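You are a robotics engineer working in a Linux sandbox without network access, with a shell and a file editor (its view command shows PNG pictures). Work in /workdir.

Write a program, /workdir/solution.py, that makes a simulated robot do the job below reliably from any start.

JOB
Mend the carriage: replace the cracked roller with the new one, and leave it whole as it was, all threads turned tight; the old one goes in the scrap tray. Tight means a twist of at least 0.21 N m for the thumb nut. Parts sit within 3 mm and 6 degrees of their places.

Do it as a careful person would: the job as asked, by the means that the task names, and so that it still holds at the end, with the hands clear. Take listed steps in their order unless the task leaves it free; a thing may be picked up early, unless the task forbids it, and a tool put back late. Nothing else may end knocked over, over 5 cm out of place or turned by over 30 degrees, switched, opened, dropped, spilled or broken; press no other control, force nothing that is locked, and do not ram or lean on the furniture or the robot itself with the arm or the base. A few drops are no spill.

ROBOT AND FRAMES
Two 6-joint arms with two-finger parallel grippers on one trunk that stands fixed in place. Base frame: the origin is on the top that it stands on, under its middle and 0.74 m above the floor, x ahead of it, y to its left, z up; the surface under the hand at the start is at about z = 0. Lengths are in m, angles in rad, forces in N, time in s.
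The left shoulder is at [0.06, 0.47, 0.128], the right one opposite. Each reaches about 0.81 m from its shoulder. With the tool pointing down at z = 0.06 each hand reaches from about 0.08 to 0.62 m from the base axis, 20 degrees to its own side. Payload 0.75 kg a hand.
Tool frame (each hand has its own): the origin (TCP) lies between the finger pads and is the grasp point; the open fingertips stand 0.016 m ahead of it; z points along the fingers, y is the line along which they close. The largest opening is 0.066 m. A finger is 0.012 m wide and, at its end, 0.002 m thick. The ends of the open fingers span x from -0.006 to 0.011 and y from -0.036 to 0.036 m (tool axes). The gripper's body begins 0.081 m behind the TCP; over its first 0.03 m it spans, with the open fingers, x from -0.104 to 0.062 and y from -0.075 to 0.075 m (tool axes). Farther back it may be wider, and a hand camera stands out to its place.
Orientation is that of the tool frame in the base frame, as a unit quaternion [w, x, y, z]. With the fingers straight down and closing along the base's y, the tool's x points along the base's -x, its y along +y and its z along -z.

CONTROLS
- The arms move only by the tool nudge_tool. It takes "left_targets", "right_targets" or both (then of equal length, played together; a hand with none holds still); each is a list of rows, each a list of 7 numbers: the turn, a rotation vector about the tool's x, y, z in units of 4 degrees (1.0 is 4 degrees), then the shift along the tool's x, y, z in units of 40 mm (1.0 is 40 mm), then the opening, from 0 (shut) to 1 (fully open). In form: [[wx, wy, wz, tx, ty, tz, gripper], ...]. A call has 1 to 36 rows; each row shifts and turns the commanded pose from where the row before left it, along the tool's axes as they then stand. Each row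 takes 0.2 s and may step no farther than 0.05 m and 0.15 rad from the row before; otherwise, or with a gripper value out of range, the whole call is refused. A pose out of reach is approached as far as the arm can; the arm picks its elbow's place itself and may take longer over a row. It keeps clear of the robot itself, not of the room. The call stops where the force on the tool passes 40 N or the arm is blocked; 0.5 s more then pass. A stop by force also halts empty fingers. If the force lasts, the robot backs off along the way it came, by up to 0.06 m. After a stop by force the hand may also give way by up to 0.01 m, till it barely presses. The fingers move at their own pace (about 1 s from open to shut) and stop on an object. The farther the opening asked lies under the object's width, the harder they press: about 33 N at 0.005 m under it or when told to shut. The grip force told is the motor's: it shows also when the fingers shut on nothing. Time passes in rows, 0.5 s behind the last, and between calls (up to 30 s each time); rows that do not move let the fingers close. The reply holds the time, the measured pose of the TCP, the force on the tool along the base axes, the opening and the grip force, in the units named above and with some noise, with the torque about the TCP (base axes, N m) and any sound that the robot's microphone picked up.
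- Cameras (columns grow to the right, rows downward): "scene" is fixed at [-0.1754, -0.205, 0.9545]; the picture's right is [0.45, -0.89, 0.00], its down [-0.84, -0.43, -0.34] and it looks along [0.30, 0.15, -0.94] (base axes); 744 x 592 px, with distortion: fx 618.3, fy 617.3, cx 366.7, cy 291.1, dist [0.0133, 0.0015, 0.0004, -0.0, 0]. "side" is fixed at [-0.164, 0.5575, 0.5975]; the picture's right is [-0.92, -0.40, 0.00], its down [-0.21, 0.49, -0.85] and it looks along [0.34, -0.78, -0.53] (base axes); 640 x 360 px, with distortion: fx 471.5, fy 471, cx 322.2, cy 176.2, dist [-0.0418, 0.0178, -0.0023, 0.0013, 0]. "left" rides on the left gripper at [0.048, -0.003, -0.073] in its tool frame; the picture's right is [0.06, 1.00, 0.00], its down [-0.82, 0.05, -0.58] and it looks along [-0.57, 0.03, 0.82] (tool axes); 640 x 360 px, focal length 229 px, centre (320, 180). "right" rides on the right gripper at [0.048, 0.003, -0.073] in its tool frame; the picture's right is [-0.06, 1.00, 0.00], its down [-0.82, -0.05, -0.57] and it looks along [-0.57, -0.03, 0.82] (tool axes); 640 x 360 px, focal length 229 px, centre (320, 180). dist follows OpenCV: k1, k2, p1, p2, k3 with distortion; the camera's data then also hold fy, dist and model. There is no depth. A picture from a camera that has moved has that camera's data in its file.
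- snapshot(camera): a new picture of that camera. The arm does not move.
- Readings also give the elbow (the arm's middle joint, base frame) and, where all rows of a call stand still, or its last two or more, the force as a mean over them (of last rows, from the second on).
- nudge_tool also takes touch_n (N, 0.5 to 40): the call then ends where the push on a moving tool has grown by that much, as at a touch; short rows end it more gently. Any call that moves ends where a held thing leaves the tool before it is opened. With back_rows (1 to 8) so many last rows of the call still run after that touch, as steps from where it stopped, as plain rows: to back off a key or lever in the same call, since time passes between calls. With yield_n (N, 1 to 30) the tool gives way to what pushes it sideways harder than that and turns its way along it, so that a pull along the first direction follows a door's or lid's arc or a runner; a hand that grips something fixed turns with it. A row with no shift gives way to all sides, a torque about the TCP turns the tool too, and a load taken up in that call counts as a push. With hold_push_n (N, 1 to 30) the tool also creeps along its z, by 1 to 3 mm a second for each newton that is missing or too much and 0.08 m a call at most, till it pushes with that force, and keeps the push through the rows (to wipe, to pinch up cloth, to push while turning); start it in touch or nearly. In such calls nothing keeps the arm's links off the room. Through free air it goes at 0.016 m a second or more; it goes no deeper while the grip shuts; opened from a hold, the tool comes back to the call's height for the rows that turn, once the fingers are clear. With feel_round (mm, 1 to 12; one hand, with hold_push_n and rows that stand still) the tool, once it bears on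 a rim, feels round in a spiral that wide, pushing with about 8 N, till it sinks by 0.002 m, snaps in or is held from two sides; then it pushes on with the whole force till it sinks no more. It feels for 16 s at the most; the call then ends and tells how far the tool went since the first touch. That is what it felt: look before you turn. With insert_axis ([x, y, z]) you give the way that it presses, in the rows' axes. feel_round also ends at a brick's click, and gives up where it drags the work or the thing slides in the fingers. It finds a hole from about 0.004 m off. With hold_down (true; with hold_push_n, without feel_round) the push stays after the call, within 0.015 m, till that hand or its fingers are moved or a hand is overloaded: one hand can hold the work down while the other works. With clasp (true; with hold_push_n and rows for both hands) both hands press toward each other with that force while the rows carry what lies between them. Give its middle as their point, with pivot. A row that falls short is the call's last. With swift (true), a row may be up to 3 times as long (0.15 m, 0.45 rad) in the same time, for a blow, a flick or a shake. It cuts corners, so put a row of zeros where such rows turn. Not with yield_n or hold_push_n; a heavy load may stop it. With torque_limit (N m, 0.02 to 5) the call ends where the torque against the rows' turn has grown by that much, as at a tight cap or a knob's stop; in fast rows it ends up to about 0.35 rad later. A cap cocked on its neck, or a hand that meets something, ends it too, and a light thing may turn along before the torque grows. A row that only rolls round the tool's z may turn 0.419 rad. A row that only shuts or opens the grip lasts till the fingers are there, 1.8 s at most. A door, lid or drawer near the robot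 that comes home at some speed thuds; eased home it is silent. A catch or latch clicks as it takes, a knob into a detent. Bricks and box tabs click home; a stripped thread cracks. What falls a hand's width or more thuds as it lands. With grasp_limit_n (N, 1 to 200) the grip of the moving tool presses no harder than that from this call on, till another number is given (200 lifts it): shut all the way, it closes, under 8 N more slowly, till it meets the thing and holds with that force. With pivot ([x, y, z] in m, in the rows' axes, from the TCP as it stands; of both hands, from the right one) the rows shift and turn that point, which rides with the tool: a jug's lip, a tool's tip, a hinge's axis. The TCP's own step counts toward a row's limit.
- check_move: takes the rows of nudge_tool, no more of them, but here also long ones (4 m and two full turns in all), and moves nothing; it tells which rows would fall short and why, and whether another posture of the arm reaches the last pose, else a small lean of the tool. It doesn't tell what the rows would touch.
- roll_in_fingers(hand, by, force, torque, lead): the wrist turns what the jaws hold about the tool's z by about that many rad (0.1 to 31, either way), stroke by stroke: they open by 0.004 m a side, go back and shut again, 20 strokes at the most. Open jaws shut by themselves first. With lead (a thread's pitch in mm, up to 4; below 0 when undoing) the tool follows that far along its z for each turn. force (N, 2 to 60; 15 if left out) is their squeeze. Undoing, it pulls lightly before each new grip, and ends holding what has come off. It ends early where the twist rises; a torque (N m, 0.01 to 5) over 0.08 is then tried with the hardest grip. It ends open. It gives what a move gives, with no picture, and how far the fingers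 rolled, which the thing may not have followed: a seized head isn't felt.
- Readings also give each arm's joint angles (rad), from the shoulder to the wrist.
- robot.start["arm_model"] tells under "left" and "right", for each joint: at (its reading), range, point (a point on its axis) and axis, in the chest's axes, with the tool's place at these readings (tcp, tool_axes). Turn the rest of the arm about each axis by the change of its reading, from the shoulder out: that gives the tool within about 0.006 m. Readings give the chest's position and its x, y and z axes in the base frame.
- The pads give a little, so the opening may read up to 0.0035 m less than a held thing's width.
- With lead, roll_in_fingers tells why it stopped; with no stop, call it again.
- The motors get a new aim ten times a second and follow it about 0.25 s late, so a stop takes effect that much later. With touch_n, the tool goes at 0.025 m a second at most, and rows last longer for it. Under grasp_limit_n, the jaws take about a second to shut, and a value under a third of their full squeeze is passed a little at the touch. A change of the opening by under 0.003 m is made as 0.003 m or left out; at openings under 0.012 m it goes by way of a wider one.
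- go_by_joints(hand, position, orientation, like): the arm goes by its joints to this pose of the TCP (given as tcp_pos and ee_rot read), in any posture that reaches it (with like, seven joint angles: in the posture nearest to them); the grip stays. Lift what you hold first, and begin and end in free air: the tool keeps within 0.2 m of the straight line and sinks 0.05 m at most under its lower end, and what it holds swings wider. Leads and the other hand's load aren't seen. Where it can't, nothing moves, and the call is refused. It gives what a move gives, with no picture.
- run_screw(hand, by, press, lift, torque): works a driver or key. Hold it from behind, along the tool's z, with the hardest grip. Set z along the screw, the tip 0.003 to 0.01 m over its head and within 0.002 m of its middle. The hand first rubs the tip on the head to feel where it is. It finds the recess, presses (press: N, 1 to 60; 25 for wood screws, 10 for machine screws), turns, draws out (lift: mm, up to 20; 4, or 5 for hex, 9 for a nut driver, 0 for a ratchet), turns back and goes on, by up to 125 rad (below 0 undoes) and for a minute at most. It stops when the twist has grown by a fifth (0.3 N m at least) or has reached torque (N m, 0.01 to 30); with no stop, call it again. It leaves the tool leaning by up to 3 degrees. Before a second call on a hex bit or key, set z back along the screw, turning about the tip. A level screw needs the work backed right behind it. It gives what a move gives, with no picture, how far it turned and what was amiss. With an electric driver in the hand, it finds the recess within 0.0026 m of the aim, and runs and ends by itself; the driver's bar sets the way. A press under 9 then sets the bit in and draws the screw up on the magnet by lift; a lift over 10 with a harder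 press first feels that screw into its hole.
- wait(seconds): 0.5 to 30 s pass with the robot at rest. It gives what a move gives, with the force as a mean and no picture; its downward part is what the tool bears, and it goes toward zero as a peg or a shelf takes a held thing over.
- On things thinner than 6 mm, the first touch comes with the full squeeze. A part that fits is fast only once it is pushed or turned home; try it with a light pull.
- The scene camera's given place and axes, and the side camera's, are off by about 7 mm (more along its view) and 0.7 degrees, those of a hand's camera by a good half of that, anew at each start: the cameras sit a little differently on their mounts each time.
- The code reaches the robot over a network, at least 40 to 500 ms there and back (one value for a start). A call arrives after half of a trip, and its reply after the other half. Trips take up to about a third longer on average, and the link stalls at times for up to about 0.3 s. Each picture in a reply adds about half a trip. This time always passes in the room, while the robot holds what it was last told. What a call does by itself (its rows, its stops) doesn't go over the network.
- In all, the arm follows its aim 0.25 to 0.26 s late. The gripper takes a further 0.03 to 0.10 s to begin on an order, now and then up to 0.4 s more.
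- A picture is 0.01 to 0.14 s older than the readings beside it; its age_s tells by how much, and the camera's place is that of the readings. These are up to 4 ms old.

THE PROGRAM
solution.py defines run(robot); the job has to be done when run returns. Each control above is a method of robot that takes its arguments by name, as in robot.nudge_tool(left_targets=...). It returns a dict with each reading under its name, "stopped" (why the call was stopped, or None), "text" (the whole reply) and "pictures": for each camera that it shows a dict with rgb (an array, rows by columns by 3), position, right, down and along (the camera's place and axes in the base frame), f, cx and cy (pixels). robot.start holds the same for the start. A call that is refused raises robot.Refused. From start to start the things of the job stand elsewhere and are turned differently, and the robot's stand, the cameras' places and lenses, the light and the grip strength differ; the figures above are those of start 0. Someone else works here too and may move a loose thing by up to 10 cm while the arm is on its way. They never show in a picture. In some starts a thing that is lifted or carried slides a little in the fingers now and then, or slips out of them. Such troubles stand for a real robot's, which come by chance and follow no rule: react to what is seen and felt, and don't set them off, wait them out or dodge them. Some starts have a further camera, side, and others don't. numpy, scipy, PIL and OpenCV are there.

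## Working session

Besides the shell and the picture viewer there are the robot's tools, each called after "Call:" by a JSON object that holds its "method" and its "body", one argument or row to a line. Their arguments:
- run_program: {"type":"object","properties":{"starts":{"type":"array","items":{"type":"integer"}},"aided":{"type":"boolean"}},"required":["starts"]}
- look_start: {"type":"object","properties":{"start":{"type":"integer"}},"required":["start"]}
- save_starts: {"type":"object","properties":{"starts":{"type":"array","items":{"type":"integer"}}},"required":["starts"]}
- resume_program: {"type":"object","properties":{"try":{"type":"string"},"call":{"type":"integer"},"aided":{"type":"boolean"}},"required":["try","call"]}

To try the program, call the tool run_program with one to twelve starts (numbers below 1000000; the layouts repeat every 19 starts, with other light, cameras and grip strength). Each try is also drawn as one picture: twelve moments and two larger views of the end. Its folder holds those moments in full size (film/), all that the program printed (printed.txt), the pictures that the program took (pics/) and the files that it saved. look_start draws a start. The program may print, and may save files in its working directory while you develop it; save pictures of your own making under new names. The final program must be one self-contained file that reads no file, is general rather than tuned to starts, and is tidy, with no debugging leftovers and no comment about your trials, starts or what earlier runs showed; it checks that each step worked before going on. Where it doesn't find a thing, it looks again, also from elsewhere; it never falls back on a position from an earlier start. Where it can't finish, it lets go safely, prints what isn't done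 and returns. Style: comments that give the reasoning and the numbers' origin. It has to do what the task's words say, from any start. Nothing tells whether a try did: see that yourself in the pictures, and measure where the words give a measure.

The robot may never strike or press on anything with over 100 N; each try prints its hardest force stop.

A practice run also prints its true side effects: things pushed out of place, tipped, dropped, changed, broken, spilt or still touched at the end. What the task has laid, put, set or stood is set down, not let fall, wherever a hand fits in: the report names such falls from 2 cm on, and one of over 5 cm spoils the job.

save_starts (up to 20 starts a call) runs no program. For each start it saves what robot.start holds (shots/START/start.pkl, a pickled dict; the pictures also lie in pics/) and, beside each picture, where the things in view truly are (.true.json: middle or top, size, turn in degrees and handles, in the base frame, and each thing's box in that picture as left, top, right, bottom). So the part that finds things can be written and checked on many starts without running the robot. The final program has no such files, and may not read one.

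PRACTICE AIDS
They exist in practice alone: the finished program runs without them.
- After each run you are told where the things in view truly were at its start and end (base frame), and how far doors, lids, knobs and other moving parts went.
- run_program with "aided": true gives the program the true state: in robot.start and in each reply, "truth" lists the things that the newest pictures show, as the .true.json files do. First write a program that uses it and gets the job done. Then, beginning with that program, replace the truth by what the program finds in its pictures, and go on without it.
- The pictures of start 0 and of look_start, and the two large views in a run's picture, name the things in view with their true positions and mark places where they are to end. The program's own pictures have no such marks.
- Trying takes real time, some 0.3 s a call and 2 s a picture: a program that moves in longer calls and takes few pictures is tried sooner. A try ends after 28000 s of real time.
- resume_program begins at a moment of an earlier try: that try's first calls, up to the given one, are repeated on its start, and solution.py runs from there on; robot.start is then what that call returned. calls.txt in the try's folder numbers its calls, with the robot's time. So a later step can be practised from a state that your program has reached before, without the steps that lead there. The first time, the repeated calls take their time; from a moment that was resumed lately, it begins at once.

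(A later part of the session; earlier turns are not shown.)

```bash
cd /workdir; sed -n 1010,1500p solution.py
```

```text
        for thing in things:
            gap = thing.shape.clearance(apply(inverse(thing.pose), points)).min(1)
            least = np.minimum(least, gap - np.clip(0.8 * gap, 0, 10 * MM) * (thing in self.tall()))
        return least

    def place_robot(self, base):
        """The mast stands at the base frame's origin, and the arms under their shoulders."""
        self.mast.pose, self.mast.lost = base, False
        for sign, foot in self.feet.items():
            foot.pose, foot.lost = base @ upright(0.06, sign * 0.47), False

    # ---- the scene camera

    def find_jig(self):
        """The jig's pose in the base frame, or None.

        The scene camera's stated place is off by up to 3 cm on the top, but for all things alike,
        so it is taken relative to the jig as it shows.
        """
        picture = Picture(self.robot.snapshot(camera="scene")["pictures"]["scene"])
        picture.camera = picture.given_pose
        jig, score = Plan(picture, (0.25, 0), 0.4, JIG_TOP, 4 * MM).find(JIG)
        if score < 0.3:
            return None
        near = Plan(picture, jig[:2, 3], 0.16, JIG_TOP, 1.5 * MM)
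        jig, _ = near.find(JIG, yaws=yaw_of(jig) + np.arange(-4, 4.1, 0.5) * DEG)
        picture.camera = inverse(jig) @ picture.given_pose
        self.scene = picture
        self.place_robot(inverse(jig))
        return jig

    def look_from_afar(self):
        picture = Picture(self.robot.snapshot(camera="scene")["pictures"]["scene"])
        picture.camera = self.scene.camera
        return picture

    def find_leaflet(self):
        plan = Plan(self.scene, (0.1, 0), 0.5, 0, 4 * MM)
        # Farther than 0.3 m it is out of the way, and there the wall behind the top looks like it.
        self.leaflet.pose, score = plan.find(LEAFLET, plan.points[..., 0] < 0.3, np.arange(-45, 46, 3) * DEG)
        self.leaflet.lost = score < 0.2

    def spot(self, picture, thing, centre=(0, 0), within=0.5, on_top=True, not_at=()):
        """Looks for a thing by its colour and size; returns its rough pose, as if flat on the top, or None."""
        cell = 2 * MM if thing.shape.extent < 0.05 else 3 * MM
        plan = Plan(picture, centre, within + thing.shape.extent + 0.02, thing.shape.height / 2, cell)
        from_mast = apply(inverse(self.mast.pose), plan.points)
        allowed = np.linalg.norm(plan.points[..., :2] - centre, axis=-1) < within
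        allowed &= from_mast[..., 0] > -MAST.extent  # the top ends right behind the mast
        for place in not_at:
            allowed &= np.linalg.norm(plan.points[..., :2] - place[:2, 3], axis=-1) > thing.shape.extent
        if thing.shape.colour == "dark":  # so are the arms, which rest farther out
            allowed &= abs(from_mast[..., 1]) < 0.38
        for other in self.standing(but=[thing]):
            if other is self.leaflet:  # it has pictures of the parts on it
                plan.leave_out(LEAFLET, other.pose, 15 * MM)
            elif other is self.jig and on_top:
                allowed &= JIG.beside(plan.points) > 0
            elif other.shape.colour == thing.shape.colour:
                plan.leave_out(other.shape, other.pose, 3 * MM)
            elif other is self.deck and thing.shape.colour == "dark":
                plan.leave_out(DECK.solids[1], other.pose, 0)
        place, score = plan.find(thing.shape, allowed, on_top=on_top)
        return place if score > 0.3 else None

    # ---- the hand cameras

    def in_view(self, picture, camera, edge, own=None, margin=2 * MM):
        """The points of an edge (jig frame) that neither the fingers nor another part hide."""
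        pixels = picture.pixels(apply(inverse(camera), edge[:, :3]))
        shown = sample(picture.hidden, pixels) < 0.1
        for part in self.parts:
            if part is not own and not part.lost:
                to_part = inverse(part.where())
                shown &= ~part.shape.hides(apply(to_part, edge[:, :3]), apply(to_part, camera[:3, 3]), margin)
        return shown

    def look(self, arm):
        """Takes a picture and corrects the arm's true pose by the jig, if enough of it shows."""
        picture = arm.snapshot()
        self.place_camera(arm, picture)
        picture.camera = arm.camera
        return picture

    def place_camera(self, arm, picture):
        """The unknowns are the change of the arm's state, and the chassis' play in the jig (x, y, yaw)."""
        def camera(change):
            return arm.true_pose(arm.angles, arm.state + change[:16]) @ arm.mount

        def frames(change):
            to_camera = inverse(camera(change))
            return to_camera, to_camera @ upright(change[16], change[17], 0, change[18])

        side = (picture.shows("jig") - picture.shows("top")) * (1 - picture.hidden)

        def edges(change, reach):
            now = camera(change)
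            outline = jig_outline(now[:3, 3])
            found = [(0, outline[self.in_view(picture, now, outline)], side)]
            if reach <= 3:  # close enough not to mistake one edge for its neighbour
                rim = prism_outline(rectangle(*CHASSIS_HALF), CHASSIS_BEVEL, CHASSIS_BEVEL, now[:3, 3])
                found.append((1, rim[self.in_view(picture, now, rim)], None))
                for roller in self.rollers:
                    if roller.seated:
                        rim = moved(roller.seat, np.vstack(ROLLER.edges(now[:3, 3] - roller.seat[:3, 3])))
                        found.append((1, rim[self.in_view(picture, now, rim, roller)], None))
            return [item for item in found if len(item[1])]

        start, reaches = np.zeros(19), (8, 4, 3, 3, 2)
        if arm.spread[WRIST, WRIST] > (1.9 * DEG) ** 2:
            # The first picture: try out the offsets that shift, turn and scale the view most.
            tries = grid(*[np.linspace(-14, 14, 19) * DEG] * 2, np.array([-4, 0, 4]) * DEG, [-0.012, 0, 0.012])
            candidates = np.zeros((len(tries), 19))
            candidates[:, [FOREARM, WRIST, ROLL, 8]] = tries
            outline = jig_outline(arm.camera[:3, 3])
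            start = best_start(picture, lambda change: frames(change)[0], outline, side, candidates, 4)
            reaches = (14, 10, 6, 4, 3, 3, 2)
        spread = block_diag(arm.spread, np.diag(np.square([0.4 * MM, 0.4 * MM, 0.25 * DEG])))
        fit = Fit(picture, frames, edges, spread, reaches, start)
        if fit.count < 50 or fit.share < 0.6:
            return False
        arm.state, arm.spread = arm.state + fit.state[:16], fit.spread[:16, :16]
        return True

    def measure(self, picture, part, guess, spread, axes=np.eye(3), reaches=(10, 6, 4, 3, 2)):
        """Fits a part's pose near a guess; `spread` is that of turns and shifts along `axes`."""
        frame = pose(axes, apply(guess, part.shape.middle))
        rest, to_camera, side = inverse(frame) @ guess, inverse(picture.camera), picture.side(part.shape.colour)

        def edges(change, reach):
            now = frame @ twist(change) @ rest
            outline, inner = part.shape.edges(apply(inverse(now), picture.camera[:3, 3]))
            found = [(outline, side)] if reach > 3 else [(outline, None), (inner, None)]
            found = [(edge[self.in_view(picture, picture.camera, moved(now, edge), part, 0.5 * MM)], by)
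                     for edge, by in found if len(edge)]
            return [(0, edge, by) for edge, by in found if len(edge)]

        shown = to_camera @ frame @ np.diag([1, 1 - part.shape.squash * bool(part.holder), 1, 1])
        fit = Fit(picture, lambda change: [shown @ twist(change) @ rest], edges, np.diag(np.square(spread)), reaches)
        fit.pose = frame @ twist(fit.state) @ rest
        fit.share *= min(1, fit.count / 30)  # a few points fit anywhere
        return fit

    def measure_on_post(self, picture, part):
        """The best fit of a part on its stud or pin, at any height there."""
        heights = np.arange(part.seat[2, 3], part.post + 2 * MM, 3 * MM)
        return best_of([self.measure(picture, part, part.on_post(z), ON_POST, reaches=(4, 3, 3, 2)) for z in heights])

    @staticmethod
    def likely_poses(picture, shape, attitudes, middles, count):
        """Tries a shape's edges in each attitude and at each place; gives the best few poses."""
        to_camera, side, centre = inverse(picture.camera), picture.side(shape.colour), middles.mean(0)
        tried = []
        for attitude in attitudes:
            place = pose(attitude, centre - attitude @ shape.middle)
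            outline, inner = shape.edges(apply(inverse(place), picture.camera[:3, 3]))
            edge = moved(place, outline if shape.round else np.vstack([outline, inner]))
            step = 3 * project_edge(picture, to_camera, edge)[1]
            pixels = picture.pixels(apply(to_camera, edge[:, :3] + (middles - centre)[:, None]))
            within, without = pixels - step, pixels + step
            contrast = np.linalg.norm(sample(picture.logs, within) - sample(picture.logs, without), axis=2)
            drop = np.clip(sample(side, within) - sample(side, without), -1, 1)
            score = np.minimum(contrast, 0.6) + drop * (np.arange(len(edge)) < len(outline))
            shown = picture.covers(pixels) & (sample(picture.hidden, within) + sample(picture.hidden, without) < 0.1)
            score = (score * shown).sum(1) / (shown.sum(1) + 0.2 * len(edge) + 1)
            tried.append((score.max(), upright(*middles[score.argmax()] - centre) @ place))
        return [place for _, place in sorted(tried, key=lambda item: -item[0])[:count]]

    def measure_load(self, picture, part):
        """Finds how a part sits between the fingers, where it may have slid or turned."""
        guess, axes, shape = part.where(), part.holder.tool[:3, :3], part.shape
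        fits = [self.measure(picture, part, guess, HELD, axes, (4, 3, 3, 2))]
        if fits[0].share < 0.8:
            turns = grid([0], np.arange(-30, 31, 6), [0] if shape.round else np.arange(-12, 13, 4)) * DEG
            attitudes = axes @ Rotation.from_rotvec(turns).as_matrix() @ axes.T @ guess[:3, :3]
            middles = part.middle() + grid(np.arange(-12, 13, 1.5), [0], np.arange(-8, 13, 2)) @ axes.T * MM
            guesses = self.likely_poses(picture, shape, attitudes, middles, 3)
            guesses += [shape.upside_down(place) for place in (guess, guesses[0]) if shape.boss]
            fits += [self.measure(picture, part, place, HELD, axes, (6, 4, 3, 3, 2)) for place in guesses]
        fit = best_of(fits[:1], fits[1:])
        if fit.share > 0.55:
            part.pose = inverse(part.holder.tool) @ fit.pose

    def examine(self, picture, part, middle, spacing):
        """Fits of a part that may lie any way up, with its middle near the ray to `middle`."""
        ray = picture.camera[:3, 3] - middle
        heights = np.arange(6, 80, 8) * MM if JIG.beside(middle) < 60 * MM else np.array([8, 14, 20]) * MM
        beside = grid(*[np.arange(-3, 4) * spacing if part.shape.round else np.arange(-1, 2) * spacing] * 2, [0])
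        shares = np.clip((heights - middle[2]) / ray[2], -1, 0.6)
        middles = np.vstack([middle + ray * share + beside for share in shares])
        guesses = self.likely_poses(picture, part.shape, part.shape.attitudes(), middles, 8)
        guesses += [part.shape.upside_down(guess) for guess in guesses[:4] if part.shape.boss]
        return [self.measure(picture, part, guess, FALLEN, reaches=reaches)
                for guess in guesses for reaches in ((8, 6, 4, 3, 3, 2), (3, 3, 3, 2))]

    def measure_steady(self, picture, part, place):
        """Fits near a pose, with the part set straight on a face or on its side."""
        axis, middle = place[:3, 2], apply(place, part.shape.middle)
        steady = axis * ((0, 0, 1) if abs(axis[2]) > np.cos(45 * DEG) else (1, 1, 0))
        turn = Rotation.align_vectors([steady], [axis])[0].as_matrix()
        return [self.measure(picture, part, guess, LEVEL)
                for guess in part.shape.either_way(pose(turn, middle - turn @ middle) @ place)]

    def locate(self, picture, part, centre, within):
        """Finds a loose part near `centre` and how it lies; tells whether it did."""
        shape, rejected = part.shape, []
        if part is self.tray:
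            place = self.spot(picture, part, centre, within)
            part.pose, part.lost = (part.pose, True) if place is None else (place, False)
            return not part.lost
        if part.seat is not None and np.linalg.norm(part.seat[:2, 3] - centre) < within:
            fit = self.measure_on_post(picture, part)
            if fit.share > 0.72:
                part.pose, part.lost = fit.pose, False
                return True
        for _ in range(3):
            flat = self.spot(picture, part, centre, within, not shape.round, rejected)
            plain, others = [], []
            if flat is not None:
                rejected.append(flat)
                plain = [self.measure(picture, part, raised(guess, -shape.lowest(guess)), LYING)
                         for guess in shape.either_way(flat)]
            if not plain or max(fit.share for fit in plain) < 0.85:
                if shape is DECK:  # on the chassis, which is of the same metal, only its cup stands out
                    places = grid(*[np.arange(-60, 61, 3)] * 2, np.arange(10, 80, 8)) * MM + (*centre, 0)
                    cup = self.likely_poses(picture, CUP_FLOOR, [np.eye(3)], places, 1)[0]
                    others = self.examine(picture, part, cup[:3, 3] - (0, 0, 3 * MM), 3 * MM)
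                elif flat is not None:
                    others = self.examine(picture, part, apply(flat, shape.middle), 2.5 * MM)
                if not part.lost:
                    others.append(self.measure(picture, part, part.pose, FALLEN))
            # Seen from above, a slight tilt looks much like none, and is far less likely.
            for fit in sorted(others, key=lambda fit: -fit.share)[:3]:
                plain += self.measure_steady(picture, part, fit.pose)
            fit = best_of(*([fit for fit in fits if self.is_credible(picture, part, fit)] for fits in (plain, others)))
            if fit:
                place = self.at_rest(picture, shape, fit.pose)
                if shape is DECK and place[:3, 0] @ part.pose[:3, 0] < 0:  # its two ends look alike
                    place = place @ upright(yaw=np.pi)
                part.pose, part.lost = place, False
                return True
            if flat is None or shape is DECK:
                break
        part.lost = True
        return False

    def is_credible(self, picture, part, fit):
        """The carriage's straight edges can pass for the deck's, or for a ring seen from its side.

        No true part is inside the chassis. A true ring also has its colour just within its outline
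        (least so brass that mirrors the tray), lies on something, and is not inside another ring.
        """
        shape = part.shape
        if fit.share < 0.6 or fit.count < 35:
            return False
        place, body = self.at_rest(picture, shape, fit.pose), np.vstack([shape.corners, shape.middle])
        if not shape.round:
            return self.room([place], body, [self.chassis])[0] > -6 * MM
        within = shape.edges(apply(inverse(place), picture.camera[:3, 3]))[0]
        within[:, :3] += 0.18 * (shape.middle - within[:, :3])
        others = self.standing(but=[part])
        solid = [self.chassis] + [other for other in others if isinstance(other.shape, Ring)]
        return (self.share_of(picture, shape.colour, moved(place, within), part) > (0.25 if shape is NUT else 0.45)
                and (shape.lowest(place) < 8 * MM or self.room([place], shape.corners, others)[0] < 7 * MM)
                and self.room([place], body, solid)[0] > -4 * MM)

    def share_of(self, picture, stuff, edge, own):
        """How much of an edge's points in view show that stuff; not a number if too few are in view."""
        pixels = picture.pixels(apply(inverse(picture.camera), edge[:, :3]))
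        shown = self.in_view(picture, picture.camera, edge, own) & picture.covers(pixels)
        return sample(picture.shows(stuff), pixels)[shown].mean() if shown.sum() > 5 else np.nan

    @staticmethod
    def at_rest(picture, shape, place):
        """One picture tells distance poorly, so a part that nearly touches the top is taken to."""
        if not shape.boss and place[2, 2] < 0:
            place = shape.upside_down(place)
        height = shape.lowest(place)
        if height < 3 * MM:
            ray = picture.camera[:3, 3] - place[:3, 3]
            place = upright(*-ray * height / ray[2]) @ place
        return place

    @staticmethod
    def lies_on(picture, part, stuff):
        """Whether a part that was set down hides that stuff where it should."""
        face = apply(part.pose, circle(0.7 * part.shape.radius, part.shape.height)[:, :3])
        return sample(picture.shows(stuff), picture.pixels(apply(inverse(picture.camera), face))).mean() < 0.5

    def is_bare(self, picture, part, place, stuff):
        """Whether only that stuff shows round a place, as far as the known parts let it be seen."""
        plan = Plan(picture, place[:2, 3], part.shape.extent + 20 * MM, place[2, 3])
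        for other in self.parts:
            if not other.lost:
                plan.leave_out(other.shape, other.where(), 3 * MM)
        near = plan.seen & (part.shape.beside(apply(inverse(place), plan.points)) < 14 * MM)
        return (plan.shows(stuff)[near] < 0.1).sum() < 0.06 * near.sum() + 5


def best_of(plain, others=()):
    """The fit with most points on an edge; the freer ones have to be clearly better."""
    rated = [(fit.share, fit) for fit in plain] + [(fit.share - 0.1, fit) for fit in others]
    return max(rated, key=lambda item: item[0])[1] if rated else None


# ---------------------------------------------------------------- getting about, taking and putting

HOVER = 30 * MM               # from a grip back to where the fingertips are clear of the part
LOOK = 40 * MM                # and to where the camera sees a loose part well
AMPLE = 20 * MM               # more room than this round the hand is no better
LEAN = (-55 * DEG, 38 * DEG)  # how far the hand can lean on the top before its body comes near it
YAWS = np.arange(-12, 12) * 15 * DEG


def opening_for(part):
    return min(WIDE_OPEN, 2 * part.shape.radius + 14 * MM)


def tips_over_foot(part):
    """The fingertips stay 3 mm above what a ring lies on, at the nut's head, and 2 mm above the deck's plate."""
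    return {DECK: DECK.plate + 2 * MM, NUT: 4.5 * MM}.get(part.shape, 3 * MM)


def grip_on(part, place, turn, lean=0.0):
    """The tool's pose that grips a part at that place across its axis."""
    middle = part.shape.middle[2]
    tool = place @ pointing_down(0, 0, middle, turn) @ twist([0, lean, 0, 0, 0, 0])
    return backed(tool, TIP_AHEAD + tips_over_foot(part) - middle)


def tool_for(part, place, yaw):
    """The tool's pose, at about that yaw, that stands the part in the hand on that place.

    Where the hand cannot lean far enough for that, the part stands on its edge there.
    """
    turn = yaw - yaw_of(place @ inverse(part.pose))
    tool = place @ upright(yaw=turn if part.shape.round else np.pi * round(turn / np.pi)) @ inverse(part.pose)
    about = upright(*apply(part.pose, part.shape.middle))
    tool = tool @ about @ twist([0, np.clip(lean_of(tool), *LEAN) - lean_of(tool), 0, 0, 0, 0]) @ inverse(about)
    return raised(tool, place[2, 3] - part.shape.lowest(tool @ part.pose))


def sits_square(part):
    """Whether the part in the hand is held well enough to go onto its stud or pin."""
    depth = part.pose[2, 3] - TIP_AHEAD - tips_over_foot(part)
    return (-part.pose[2, 2] > np.cos(12 * DEG) and abs(part.pose[0, 3]) < 8 * MM and -2.5 * MM < depth < 7 * MM
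            and (part.shape.round or abs(part.pose[0, 1]) < np.sin(20 * DEG)))


class Hands:
    """What either arm does with a single part. Only one arm at a time is away from its rest."""

    def __init__(self, robot):
        self.bench = Bench(robot)
        self.arms = {1: Arm(robot, "left"), -1: Arm(robot, "right")}
        self.busy = None

    # ---- getting about

    @staticmethod
    def carriage_yaw(arm, part=None):
        """The camera looks along the carriage from the arm's own side, where it sees most of the jig.

        With the deck it looks across, and so sees both of its holes.
        """
        return 0 if part and part.shape is DECK else -arm.sign * np.pi / 2

    @staticmethod
    def rest_pose(arm):
        """In front of its shoulder, out of the other arm's way and of the scene camera's view."""
        return inverse(upright(*arm.state[6:10])) @ pointing_down(0.24, arm.sign * 0.42, 0.22, -arm.sign * 0.6)

    def travel(self, arm, target):
        """Goes up only as far as the things on the way ask, across, and straight down."""
        if self.busy is not arm:
            self.rest()
        self.busy, bench = arm, self.bench
        start, points = arm.tool, hand_points(max(arm.opening, arm.grip))
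        if arm.load:
            points = np.vstack([points, apply(arm.load.pose, arm.load.shape.corners)])
        low = bench.standing(but=bench.tall()) + [Thing("carriage", AIRSPACE, upright())]

        def room(route, things):
            """Someone may have moved a loose thing, so it also keeps above the tallest of those."""
            tools = np.array([arm.true_pose(angles) for angles in arm.path_through(route, 15 * MM)])
            tools = tools[np.argmax(tools[:, 2, 3] > route[0][2, 3] - MM):]
            above = min(apply(tool, points)[:, 2].min() for tool in tools) - TRAY.height
            return min(bench.room(tools, points, things).min(), above)

        def lifted(route):
            """The arm may hang up to 6 mm lower than it is asked to."""
            for height in np.arange(min(max(start[2, 3], target[2, 3]), 0.12), 0.18, 4 * MM):
                higher = [raised(tool, max(0, height - tool[2, 3])) for tool in route]
                route = [tool if arm.angles_for(up, 0.3) is None else up for tool, up in zip(route, higher)]
                if room(route, low) > 9 * MM:
                    break
            return route

        # Near the mast or the leaflet it may have to turn at one end, or to go by the carriage.
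        (x0, y0, z0), (x1, y1, z1) = start[:3, 3], target[:3, 3]
        vias = [pointing_down(*at, (z0 + z1) / 2, yaw_of(like)) for like in (start, target)
                for at in ((x1, y1) if like is start else (x0, y0), (0, (y0 + y1) / 2), (0, y0), (0, y1))]
        most = -np.inf
        for via in [[]] + [[via] for via in vias if arm.angles_for(via) is not None]:
            way = lifted([start, *via, target])
            gap = room(way, low + bench.tall())
            if gap > most + MM:
                route, most = way, gap
            if most > 5 * MM:
                break
        # On a long way the arm sags by up to 2 cm, which the separate last move takes out.
        for leg in (route, [target]):
            arm.move(*leg, step=12 * MM if arm.load else 25 * MM)

    def rest(self):
        if self.busy:
            self.travel(self.busy, self.rest_pose(self.busy))
            self.busy = None

    def choose(self, arm, tools, costs, opening, but=(), least=-6 * MM):
        """Of these tool poses the one within reach that has most room for its cost, and that room.

        Costs are in metres of room. Where a part lies right against something, the soft arm may
        have to brush that by a few millimetres. A pose like one that has failed counts as having
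        less room than that, so that another is tried.
        """
        if not tools:
            return None, -1.0
        points = np.vstack([hand_points(opening) - (0, 0, back) for back in np.linspace(0, LOOK, 4)])
        rooms = np.minimum(self.bench.room(tools, points, self.bench.standing(but)), AMPLE)
        for failure in arm.failures:
            off = np.array([untwist(inverse(failure) @ tool) for tool in tools])
            alike = (np.linalg.norm(off[:, :3], axis=1) < 25 * DEG) & (np.linalg.norm(off[:, 3:], axis=1) < 1.5 * LOOK)
            rooms[alike] = np.minimum(rooms[alike], 0) - 2.5 * MM
        for index in np.argsort(np.array(costs) - rooms + (rooms < 0) * (0.1 - 20 * rooms))[:40]:
            tool = tools[index]
            if rooms[index] > least and all(arm.angles_for(at) is not None
                                            for at in (tool, raised(backed(tool, HOVER), 0.05))):
                return tool, rooms[index]
        return None, -1.0

    def best_grip(self, arm, part, place, liked=None):
        """The best grip on a part at that place, and the room round the hand; (None, -1) out of reach.

        A part that lies on its side or upside down is taken with the hand leaning, so that it
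        can be stood up by leaning the other way. So is one that stands too near to something tall.
        """
        liked = self.carriage_yaw(arm, part) if liked is None else liked
        grip, room = self.best_of_grips(arm, part, place, liked, [0]) if tilt_of(place) < 10 * DEG else (None, -1.0)
        if room < 0:
            grip, room = self.best_of_grips(arm, part, place, liked, np.arange(-180, 180, 9) * DEG)
        return grip, room

    def best_of_grips(self, arm, part, place, liked, leans):
        """A grip may be raised to clear the top, but only so little that it doesn't squeeze the part out."""
        tools, costs, points = [], [], hand_points(opening_for(part))
        for lean in leans:
            for turn in YAWS:
                tool = grip_on(part, place, turn, lean)
                rise = max(0, 2 * MM - apply(tool, points)[:, 2].min())
                if LEAN[0] <= lean_of(tool) <= LEAN[1] and abs(tool[2, 1]) < np.sin(35 * DEG) and rise < 5 * MM:
                    # A buffer's turn doesn't show; taken as it was set down, it goes back as it was.
                    as_set_down = (part.shape is BUFFER and part.hand_yaw is not None and not lean
                                   and abs(wrapped(yaw_of(tool) - part.hand_yaw)) < 7.5 * DEG)
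                    tools.append(raised(tool, rise))
                    costs.append(30 * MM * abs(lean - np.clip(lean, *LEAN)) + 3 * MM * abs(lean) + rise
                                 + 10 * MM * abs(tool[2, 1]) + 2 * MM * abs(wrapped(yaw_of(tool) - liked))
                                 + 15 * MM * abs(turn) * (not part.shape.round) - 12 * MM * as_set_down)
        return self.choose(arm, tools, costs, opening_for(part), [part])

    def hand_for(self, arm, part):
        """The arm that takes a loose part: this one, unless only the other has room; None if neither."""
        rooms = {hand: min(self.best_grip(hand, part, part.pose)[1], 0) for hand in (arm, self.arms[-arm.sign])}
        return max(rooms, key=rooms.get) if max(rooms.values()) > -1 else None

    # ---- finding

    def look_for(self, thing, point, within, arms, turn=0.0):
        """Looks down on a point with the first of these arms that gets there; tells whether the thing is near."""
        views = [pointing_down(*point, 0.13, yaw) for yaw in YAWS]
        for arm in arms:
            costs = 2 * MM * abs(wrapped(YAWS - self.carriage_yaw(arm) - arm.sign * turn))
            view, _ = self.choose(arm, views, costs, WIDE_OPEN, least=3 * MM)
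            if view is not None:
                self.travel(arm, view)
                return self.bench.locate(self.bench.look(arm), thing, point, within)
        return False

    def places_to_search(self, thing):
        """Where it last was, where the scene camera shows it, and then all round the jig."""
        if thing.pose is not None:
```

```bash
cd /workdir; sed -n 1500,2014p solution.py
```

```text
        if thing.pose is not None:
            yield thing.pose[:2, 3]
        self.rest()
        place = self.bench.spot(self.bench.look_from_afar(), thing)
        if place is not None:
            yield place[:2, 3]
        own_side = 1 if thing.pose is not None and thing.pose[1, 3] > 0 else -1
        for side in (own_side, -own_side):
            for x, y in ((0, 0.03), (-0.08, 0.12), (0.08, 0.15), (0, 0.28), (-0.1, 0.26), (0.15, 0.3)):
                yield np.array([x, side * y])

    def search(self, thing, arms=None):
        """Finds a thing that has fallen or been moved."""
        def is_confirmed():
            """Amid the carriage's many edges a ring is believed only if a view from another side agrees."""
            middle = thing.middle()
            if not thing.shape.round or thing.shape.lowest(thing.pose) < 8 * MM:
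                return True
            return (self.look_for(thing, middle[:2], 0.03, hands, np.pi / 2)
                    and np.linalg.norm(thing.middle() - middle) < 12 * MM)

        thing.lost = True
        for point in self.places_to_search(thing):
            hands = arms or sorted(self.arms.values(), key=lambda arm: -arm.sign * point[1] - 0.1 * (arm is self.busy))
            if self.look_for(thing, point, 0.25, hands) and is_confirmed() and (
                    thing.shape is TRAY or self.hand_for(self.busy, thing)):
                return
            thing.lost = True
        raise Trouble(f"the {thing.name} was not found in any place where a hand can take it")

    def hover_over(self, arm, part):
        """Brings the open hand over a part, measures where that is, and gives the grip for it."""
        bench, arm.grip = self.bench, opening_for(part)
        if part.seated:
            yaw = self.carriage_yaw(arm, part)
            self.travel(arm, backed(grip_on(part, part.on_post(part.pose[2, 3]), yaw), HOVER))
            fit = bench.measure_on_post(bench.look(arm), part)
            if fit.share < 0.4:  # a part that is there has twice that
                part.lost, part.seated = True, False
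                raise Mishap(f"the {part.name} does not sit where it did")
            part.pose = part.on_post((fit.pose if fit.share > 0.6 else part.pose)[2, 3])
            return grip_on(part, part.pose, yaw)
        grip, _ = self.best_grip(arm, part, part.pose)
        for _ in range(4):
            if grip is None:
                break
            arm.grip = WIDE_OPEN
            self.travel(arm, backed(grip, LOOK))
            if not bench.locate(bench.look(arm), part, part.middle()[:2], 0.12):
                arm.fail(f"the {part.name} does not show where it was", arm.angles)
            before, (grip, _) = grip, self.best_grip(arm, part, part.pose, yaw_of(grip))
            change = None if grip is None else untwist(inverse(before) @ grip)
            if grip is not None and np.linalg.norm(change[3:]) < 15 * MM and np.linalg.norm(change[:3]) < 25 * DEG:
                arm.grip = opening_for(part)
                return grip
        part.lost = True
        raise Mishap(f"the {arm.side} hand found no grip on the {part.name}")

    # ---- taking and letting go

    @staticmethod
    def reach_to(arm, grip):
        """Lines up with the fingertips just above the part, and then goes down round it."""
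        arm.move(backed(grip, 18 * MM))
        arm.settle(backed(grip, 18 * MM), within=1.5 * MM, height_within=2 * MM)
        arm.move(grip, step=5 * MM, touch_n=20)
        arm.settle(grip)

    @staticmethod
    def shut_on(arm, part):
        arm.set_grip(0.0)
        if abs(arm.opening + 1.5 * MM - 2 * part.shape.radius) > 3.5 * MM:
            arm.set_grip(opening_for(part))
            part.lost, part.seated = True, False
            arm.fail(f"the fingers did not get hold of the {part.name}", arm.angles)

    def take(self, arm, part):
        self.reach_to(arm, self.hover_over(arm, part))
        self.shut_on(arm, part)
        lowest, over_jig = part.shape.lowest(part.pose), JIG.beside(part.middle()) < 0
        in_hand = inverse(arm.tool) @ part.pose
        part.pose = upright(y=-apply(in_hand, part.shape.middle)[1]) @ in_hand  # the fingers centre it
        part.holder, part.seated, arm.load = arm, False, part
        arm.move(raised(arm.tool, max(15 * MM, (part.post + 6 * MM - lowest) * over_jig)), step=4 * MM)
        self.check_load(arm)

    def check_load(self, arm):
        picture = self.bench.look(arm)
        self.bench.measure_load(picture, arm.load)
        return picture

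    @staticmethod
    def let_go(arm):
        part = arm.release()
        arm.set_grip(opening_for(part))
        arm.move(backed(arm.tool, HOVER), step=8 * MM)

    # ---- putting down

    def set_down(self, arm, place, yaw, stuff="green"):
        """Sets the load down on that place, unless anything but that stuff shows there."""
        part = arm.load
        self.travel(arm, raised(tool_for(part, place, yaw), TRAY.height + 10 * MM - place[2, 3]))
        if not self.bench.is_bare(self.check_load(arm), part, place, stuff):
            return False
        tool = tool_for(part, place, yaw)
        tool = raised(tool, max(0, place[2, 3] + 1.5 * MM - apply(tool, hand_points(arm.opening))[:, 2].min()))
        arm.move(raised(tool, 10 * MM), step=8 * MM)
        arm.move(raised(tool, -1 * MM), step=3 * MM)  # the arm gives, so that is a light touch
        self.let_go(arm)
        part.hand_yaw = yaw
        if tilt_of(part.pose) > 10 * DEG:
            part.lost = True  # it has tipped over from its edge
        else:
            part.pose = upright(*part.pose[:2, 3], place[2, 3], yaw_of(part.pose))
            part.lost = not self.bench.lies_on(self.bench.look(arm), part, stuff)
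        return True

    def parking_places(self, arm, next_arm):
        """Places clear of all known things, the nearest to the carriage first, each with the tool's yaw there.

        They lie ahead of the mast and between the arms' feet, where the top is sure to be.
        """
        bench, part = self.bench, arm.load
        places = [bench.mast.pose @ upright(x, y, 0, turn)
                  for x, y in grid(np.arange(30, 420, 15), np.arange(-330, 331, 15)) * MM
                  for turn in ([0] if part.shape.round or x < part.shape.extent else [0, np.pi / 2])]
        liked = (-0.02, (arm.sign + next_arm.sign) * 0.09)
        places = np.array(sorted(places, key=lambda place: np.linalg.norm(place[:2, 3] - liked)))
        gaps = bench.room(places, part.shape.footprint, bench.standing())
        for gap in (30 * MM, 18 * MM, 11 * MM):
            for place in places[gaps > gap]:
                yaws = YAWS if part.shape.round else (0, np.pi)
                tools = [tool_for(part, place, yaw + yaw_of(place)) for yaw in yaws]
                costs = [2 * MM * abs(wrapped(yaw_of(tool) - self.carriage_yaw(arm, part))) for tool in tools]
                tool, _ = self.choose(arm, tools, costs, opening_for(part), least=0.6 * gap)
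                if tool is not None and self.best_grip(next_arm, part, place)[1] > 0.6 * gap:
                    yield place, yaw_of(tool)

    def park(self, arm, next_arm):
        """Puts the load down where `next_arm` can take it."""
        taken = []
        for place, yaw in self.parking_places(arm, next_arm):
            if all(np.linalg.norm((place - other)[:2, 3]) > 50 * MM for other in taken):
                if self.set_down(arm, place, yaw):
                    return
                taken.append(place)
        raise Trouble(f"there is no free place for the {arm.load.name}")

    def thread_on(self, arm, depth):
        """Slips the load over its stud or pin, and down till its foot is at `depth`."""
        part, yaw = arm.load, self.carriage_yaw(arm, arm.load)
        yaw_within = 0.4 * DEG if part.shape is DECK else 5 * DEG  # 0.4 degrees are 0.5 mm at a stud

        # A nut sinks by only 1 mm onto its stud's tip, so its being centred has to tell.
        within, below = (1.6 * MM, depth + 1.5 * MM) if part.shape is NUT else (3 * MM, part.post - 2.5 * MM)
        # Pressed on a chamfer, the soft arm slides away from its shoulder; so it aims 1 mm short.
        inward = (self.bench.feet[arm.sign].pose - part.seat)[:2, 3]
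        shift = 1 * MM * inward / np.linalg.norm(inward)

        def tool_at(height):
            return tool_for(part, upright(*shift) @ part.on_post(height), yaw)

        self.travel(arm, tool_at(part.post + 11 * MM))
        for _ in range(6):
            for _ in range(2):
                self.check_load(arm)
                if not sits_square(part):
                    raise Mishap(f"the {part.name} has slid in the fingers")
                arm.settle(tool_at(part.post + 3.5 * MM), part.pose[:3, 3], 0.6 * MM, yaw_within=yaw_within)
            arm.move(raised(arm.tool, max(part.post - 6 * MM, depth - 2 * MM) - part.where()[2, 3]), step=2 * MM)
            self.check_load(arm)
            miss = (part.where() - part.seat)[:2, 3]
            if np.linalg.norm(miss) < within and part.where()[2, 3] < below:
                break
            # It stands on the tip. Part of a miss is chance, so the aim is changed by less.
            shift -= 0.4 * np.clip(miss, -1.5 * MM, 1.5 * MM)
            arm.move(tool_at(part.post + 6 * MM), step=4 * MM)
        else:
            raise Mishap(f"the {part.name} does not go on")
        if part.where()[2, 3] > depth + 2 * MM:
            arm.move(raised(arm.tool, depth - 1.5 * MM - part.where()[2, 3]), step=3 * MM)


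# ---------------------------------------------------------------- the job

PITCH = 1 * MM       # of the studs' thread, measured
NUT_FREE = 63 * MM   # a nut that is off its thread rests on the stud's tip at this height
# The wrist's torque reading includes up to 0.1 N m of friction, and a mean of three scatters by
# 0.03, so 0.38 is safely above the 0.21 asked for. The fingers slip on the knurl at about 0.45.
TIGHT, TIGHT_ENOUGH = 0.38, 0.31


class Job(Hands):
    def __init__(self, robot):
        super().__init__(robot)
        self.robot, self.step = robot, "finding the carriage"

    # ---- the start

    def survey(self):
        bench = self.bench
        for arm in self.arms.values():
            arm.calibrate_mount(Picture(self.robot.start["pictures"][arm.side]))
            # Straight back first: the hands may start right next to the leaflet.
            back = arm.tool
            back[0, 3] = min(back[0, 3], 0.24)
            arm.move(back, self.rest_pose(arm))
        for _ in range(3):
            jig = bench.find_jig()
            if jig is not None:
                break
        else:
            raise Trouble("the carriage was not found")
        bench.find_leaflet()
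        for thing in (bench.tray, bench.new_roller):
            thing.pose = bench.spot(bench.scene, thing)
            thing.lost = thing.pose is None
        for arm in self.arms.values():
            arm.state[6:10] = *jig[:2, 3], 0, yaw_of(jig)

    def calibrate(self, arm):
        """Two views of the jig, a quarter turn apart, tell the joints' offsets from the jig's place."""
        along, found = self.carriage_yaw(arm), 0
        for x, y, z, yaw in ((0, 0.05, 0.17, along), (-0.02, 0.05, 0.14, 0), (0, 0.08, 0.14, along),
                             (-0.03, 0, 0.19, 0), (0, 0.03, 0.2, along)):
            self.travel(arm, pointing_down(x, arm.sign * y, z, yaw))
            picture = arm.snapshot()
            if not found:
                arm.calibrate_mount(picture)
            found += self.bench.place_camera(arm, picture)
            if found == 2:
                self.bench.place_robot(inverse(upright(*arm.state[6:10])))
                return
        raise Trouble(f"the {arm.side} hand's camera does not find the jig")

    def find_cracked_roller(self, arm):
        """With the deck off all four rollers show; the worn one has lost its orange."""
        bench = self.bench
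        rollers = [roller for roller in bench.rollers if roller.seated]
        for y, z in ((0.04, 0.12), (0, 0.11), (0.06, 0.16)):
            self.travel(arm, pointing_down(0, arm.sign * y, z, self.carriage_yaw(arm)))
            picture, tyre = bench.look(arm), circle(12.5 * MM, ROLLER.height)
            orange = [bench.share_of(picture, "orange", moved(roller.pose, tyre), roller) for roller in rollers]
            orange = np.nan_to_num(orange, nan=1)
            if min(orange) < 0.3 and sorted(orange)[1] > min(orange) + 0.3:
                return rollers[np.argmin(orange)]
        raise Trouble("the cracked roller was not told from the others")

    # ---- carrying

    def carry(self, arm, part, deliver, arrived):
        """Has `arm` deliver a part, and begins anew whenever it gets away.

        A part that only the other arm reaches, that is held askew or that would not go where it
        should is parked, looked at and taken again.
        """
        fresh = False
        for _ in range(20):
            try:
                if part.lost:
                    self.search(part)
                    part.seated = part.seat is not None and self.is_home(part)
                if not part.holder:
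                    if arrived(part):
                        return
                    fresh = True
                    self.take(arm if part.seated else self.hand_for(arm, part) or arm, part)
                if part.holder is arm and sits_square(part) and fresh:
                    deliver(arm, part)
                else:
                    self.park(part.holder, arm)
            except Mishap as mishap:
                print(f"{mishap}; trying again")
                self.back_off(part)
                fresh = False
        raise Trouble(f"the {part.name} got away too often")

    def back_off(self, part):
        arm = self.busy
        if arm:
            if not arm.load:
                arm.set_grip(opening_for(part))
            try:
                if arm.tool[2, 3] < STUD_TOP + 50 * MM:
                    arm.move(backed(arm.tool, HOVER), step=8 * MM)
            except Mishap as mishap:
                print(mishap)

    def is_home(self, part):
        """Whether it sits on its stud or pin and is down; a nut need only rest on the stud's tip."""
        off = (part.pose - part.seat)[:3, 3]
        high = 2.5 * MM + (NUT_FREE - NUT_SEAT) * (part.shape is NUT)
        return (np.hypot(*off[:2]) < 2.5 * MM and -3 * MM < off[2] < high and tilt_of(part.pose) < 5 * DEG
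                and (part.shape.round or abs(wrapped(yaw_of(part.pose), np.pi)) < 3 * DEG))

    def put_aside(self, arm, part):
        def is_parked(part):
            return (tilt_of(part.pose) < 10 * DEG and part.pose[2, 3] < 2 * MM
                    and self.bench.room([part.pose], part.shape.footprint, [self.bench.jig])[0] > 10 * MM
                    and self.best_grip(arm, part, part.pose)[1] > 5 * MM)

        self.carry(arm, part, lambda *_: self.park(arm, arm), is_parked)

    def put_in_tray(self, arm, part):
        tray = self.bench.tray

        def deliver(*_):
            for _ in range(3):
                if tray.lost:
                    self.search(tray, [arm])
                place = raised(tray.pose, TRAY.floor)
                tools = [tool_for(part, place, yaw) for yaw in YAWS]
                costs = 2 * MM * abs(wrapped(YAWS - self.carriage_yaw(arm)))
                tool, _ = self.choose(arm, tools, costs, opening_for(part))
                if tool is not None and self.set_down(arm, place, yaw_of(tool), "tray"):
                    return
                tray.lost = True
            raise Trouble("the scrap tray is out of reach")

        def is_in_tray(part):
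            return not tray.lost and TRAY.beside(apply(inverse(tray.pose), part.middle())) < -20 * MM

        self.carry(arm, part, deliver, is_in_tray)

    def put_back(self, arm, part):
        def deliver(*_):
            self.thread_on(arm, NUT_FREE if part.shape is NUT else part.seat[2, 3])
            if part.shape is NUT:
                self.start_thread(arm)
            self.let_go(arm)
            part.seated = self.bench.locate(self.bench.look(arm), part, part.seat[:2, 3], 0.03) and self.is_home(part)

        self.carry(arm, part, deliver, lambda part: part.seated)

    # ---- the nuts

    def free_turns(self, arm):
        """How far the hand can turn clockwise (below zero) and anticlockwise from where it is."""
        ends = []
        for turns in np.arange(1, 25) * np.array([[-0.1], [0.1]]):
            tools = [arm.tool @ upright(yaw=-turn) for turn in turns]
            free = ((abs(arm.angles[ROLL] + arm.sign * turns) < arm.limits[ROLL, 1] - 0.25)
                    & (self.bench.room(tools, hand_points(arm.opening), self.bench.tall()) > 2 * MM))
            ends.append(turns[0] * max(2, np.cumprod(free).sum()))
        return np.array(ends)

    def start_thread(self, arm):
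        """A quarter turn under a light push makes the thread bite; short of room, it turns back first."""
        stud, pushed = upright(*arm.load.where()[:2, 3]), raised(arm.tool, -1 * MM)
        onward, back = self.free_turns(arm)
        back = np.clip(np.pi / 2 + onward, 0, back)
        turns = np.r_[np.arange(0, back, 0.09), np.arange(back, max(back - np.pi / 2, onward), -0.09)][1:]
        arm.move(*[stud @ upright(yaw=turn) @ inverse(stud) @ pushed for turn in turns])

    def begin_stroke(self, arm, nut, roll):
        """Turns the open hand back to that angle of its last joint, and shuts it on the nut."""
        arm.roll(roll - arm.sign * arm.angles[ROLL])
        # The thread draws the soft arm along, so it is put right now and then.
        arm.settle(grip_on(nut, nut.seat, yaw_of(arm.tool)), within=2 * MM, height_within=2 * MM)
        self.shut_on(arm, nut)

    def turn_nut(self, arm, nut, height, **options):
        """Turns a nut stroke by stroke till it should be at that height, or the twist stops it.

        The fingers stay where they grip a tight nut; the 6 mm of thread are less than its head.
        """
        turn = (height - nut.pose[2, 3]) / PITCH * 2 * np.pi
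        self.reach_to(arm, grip_on(nut, nut.seat, self.carriage_yaw(arm)))
        arm.set_grip(opening_for(nut))
        first, last = arm.sign * arm.angles[ROLL] + self.free_turns(arm)[::1 if turn > 0 else -1]
        for _ in range(int(np.ceil(turn / (last - first)))):
            self.begin_stroke(arm, nut, first)
            turned = nut.seat @ upright(yaw=last - first) @ inverse(nut.seat) @ arm.tool
            stopped = arm.roll(last - first, **options)["stopped"]
            if not stopped:
                nut.pose[2, 3] = np.clip(nut.pose[2, 3] + (last - first) / (2 * np.pi) * PITCH, NUT_SEAT, NUT_FREE)
            if nut.pose[2, 3] == NUT_FREE:  # off its thread it drifts with the hand, and would tip off the stud
                arm.settle(turned, within=1.5 * MM, height_within=2 * MM)
            arm.set_grip(opening_for(nut))
            if stopped:
                break

    def unscrew(self, arm, nut):
        """Turns a good turn more than the thread is long, and sees that the nut has risen.

        One picture may put it 1.5 mm too low, so after each further round of turning less is asked.
        """
        rounds = 0
        for _ in range(7):
            try:
                self.hover_over(arm, nut)
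                if rounds and nut.pose[2, 3] > NUT_FREE - min(rounds, 3) * MM:
                    return
                self.turn_nut(arm, nut, NUT_FREE + 1.3 * PITCH)
                rounds += 1
            except Mishap as mishap:
                print(f"{mishap}; trying again")
                self.back_off(nut)
                if nut.lost:
                    self.search(nut)
                    nut.seated = self.is_home(nut)
                    if not nut.seated:
                        return
        raise Trouble(f"the {nut.name} does not come off")

    def tighten(self, arm, nut, enough):
        """Four strokes of small steps; tells whether each met that twist, as a mean over three steps.

        The twist builds up over some 60 degrees, and its readings jump well before the nut is fast.
        So the nut is turned on till the fingers only slip, which is too little to strip the thread.
        """
        self.reach_to(arm, grip_on(nut, nut.seat, self.carriage_yaw(arm)))
        onward, back = self.free_turns(arm)
        stroke = min(1.0, back - onward)
        first = arm.sign * arm.angles[ROLL] + max(0, stroke + onward)
        for _ in range(4):
            self.begin_stroke(arm, nut, first)
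            twists = [0.0]
            while len(twists) <= 20 and not arm.roll(-stroke / 20)["stopped"]:
                twists.append(arm.torque[2])
            arm.set_grip(opening_for(nut))
            if np.convolve(twists, np.ones(3) / 3).max() < enough:
                return False
        return True

    def screw_on(self, arm, nut):
        """Runs the nut down, sees that it is, and tightens it; a weak grip has to do with a little less."""
        for enough in np.linspace(TIGHT, TIGHT_ENOUGH, 8):
            try:
                self.put_back(arm, nut)
                self.hover_over(arm, nut)
                if nut.pose[2, 3] < NUT_SEAT + 1.5 * MM and self.tighten(arm, nut, enough):
                    arm.move(backed(arm.tool, HOVER), step=8 * MM)
                    return
                # The running nut takes under 0.1 N m.
                self.turn_nut(arm, nut, min(nut.pose[2, 3], NUT_SEAT) - 2 * PITCH, torque_limit=0.18)
            except Mishap as mishap:
                print(f"{mishap}; trying again")
                self.back_off(nut)
        raise Trouble(f"the {nut.name} did not get tight")

    # ---- the order of the work

    def mend(self):
        bench, left, right = self.bench, self.arms[1], self.arms[-1]
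        self.survey()
        self.calibrate(left)
        self.calibrate(right)
        self.step = "finding the scrap tray and the new roller"
        for thing in (bench.tray, bench.new_roller):
            if thing.lost:  # the mast's head can hide it from the scene camera
                self.search(thing)
        for arm in (right, left):
            self.step = f"taking off the {arm.side} thumb nut and buffer"
            self.unscrew(arm, bench.nuts[arm.sign])
            self.put_aside(arm, bench.nuts[arm.sign])
            self.put_aside(arm, bench.buffers[arm.sign])
        self.step = "taking off the deck"
        self.put_aside(left, bench.deck)

        self.step = "putting the cracked roller in the scrap tray"
        arm = left if bench.tray.pose[1, 3] > 0 else right
        old, new = self.find_cracked_roller(arm), bench.new_roller
        old.name, old.shape, new.seat, new.post = "cracked roller", OLD_ROLLER, old.seat, old.post
        self.put_in_tray(arm, old)
        self.step = "putting the new roller on"
        able = [hand for hand in (left, right)
                if hand.angles_for(raised(grip_on(new, new.seat, self.carriage_yaw(hand)), 0.15)) is not None]
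        self.put_back(max(able or [arm], key=lambda hand: hand.sign * new.pose[1, 3]), new)

        self.step = "putting the deck back"
        self.put_back(left, bench.deck)
        self.step = "putting the buffers back"
        for arm in (left, right):
            self.put_back(arm, bench.buffers[arm.sign])
        for arm in (right, left):
            self.step = f"screwing on the {arm.side} thumb nut"
            self.screw_on(arm, bench.nuts[arm.sign])
        self.step = "taking the hand away"
        self.rest()

    def give_up(self):
        """Sets a load down, on a free place or else right below, and takes the hand away."""
        arm = self.busy

        def park():
            if arm.load:
                self.park(arm, arm)

        def lower():
            if arm.load:
                arm.move(raised(arm.tool, -arm.load.shape.lowest(arm.load.where())), step=3 * MM, touch_n=15)

        def let_go():
            arm.load = None
            arm.set_grip(WIDE_OPEN)
            arm.move(backed(arm.tool, HOVER), step=8 * MM)

        for action in (park, lower, let_go, self.rest) if arm else ():
            try:
                action()
            except (Trouble, self.robot.Refused) as trouble:
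                print(trouble)


def run(robot):
    job = Job(robot)
    try:
        job.mend()
    except Exception as trouble:  # whatever it is, no part may stay in a hand
        print(f"Not done: {job.step}, and all that follows; {trouble}.")
        job.give_up()
    else:
        print("The carriage is mended, and the cracked roller lies in the scrap tray.")
```

```bash
cd /workdir/runs; python3 -c "
from PIL import Image, ImageDraw
import glob
W=Image.new('RGB',(4*420,3*334))
for i,s in enumerate(range(274,286)):
    fs=sorted(glob.glob(f'032_start{s}/film/*'))
    if i==0: print(fs)
    f=[x for x in fs if 'end' not in x][-1]
    m=Image.open(f).convert('RGB').resize((420,334),Image.LANCZOS)
    ImageDraw.Draw(m).text((4,4),str(s),fill=(255,255,0))
    W.paste(m,((i%4)*420,(i//4)*334))
W.save('/tmp/ends032.png')"; for s in $(seq 274 285); do echo "== $s"; cat 032_start$s/printed.txt; done
```

```text
['032_start274/film/00_0s.png', '032_start274/film/01_37s.png', '032_start274/film/02_88s.png', '032_start274/film/03_132s.png', '032_start274/film/04_186s.png', '032_start274/film/05_263s.png', '032_start274/film/06_408s.png', '032_start274/film/07_566s.png', '032_start274/film/08_699s.png', '032_start274/film/09_819s.png', '032_start274/film/10_1015s.png', '032_start274/film/11_1131s.png']
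== 274
The carriage is mended, and the cracked roller lies in the scrap tray.
== 275
The carriage is mended, and the cracked roller lies in the scrap tray.
== 276
The carriage is mended, and the cracked roller lies in the scrap tray.
== 277
the left thumb nut slipped out of the fingers; trying again
The carriage is mended, and the cracked roller lies in the scrap tray.
== 278
The carriage is mended, and the cracked roller lies in the scrap tray.
== 279
the right thumb nut slipped out of the fingers; trying again
Not done: taking off the right thumb nut and buffer, and all that follows; the right thumb nut was not found in any place where a hand can take it.
== 280
the right thumb nut slipped out of the fingers; trying again
the deck slipped out of the fingers; trying again
The carriage is mended, and the cracked roller lies in the scrap tray.
== 281
The carriage is mended, and the cracked roller lies in the scrap tray.
== 282
The carriage is mended, and the cracked roller lies in the scrap tray.
== 283
the right thumb nut slipped out of the fingers; trying again
the deck slipped out of the fingers; trying again
The carriage is mended, and the cracked roller lies in the scrap tray.
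== 284
The carriage is mended, and the cracked roller lies in the scrap tray.
== 285
The carriage is mended, and the cracked roller lies in the scrap tray.
```

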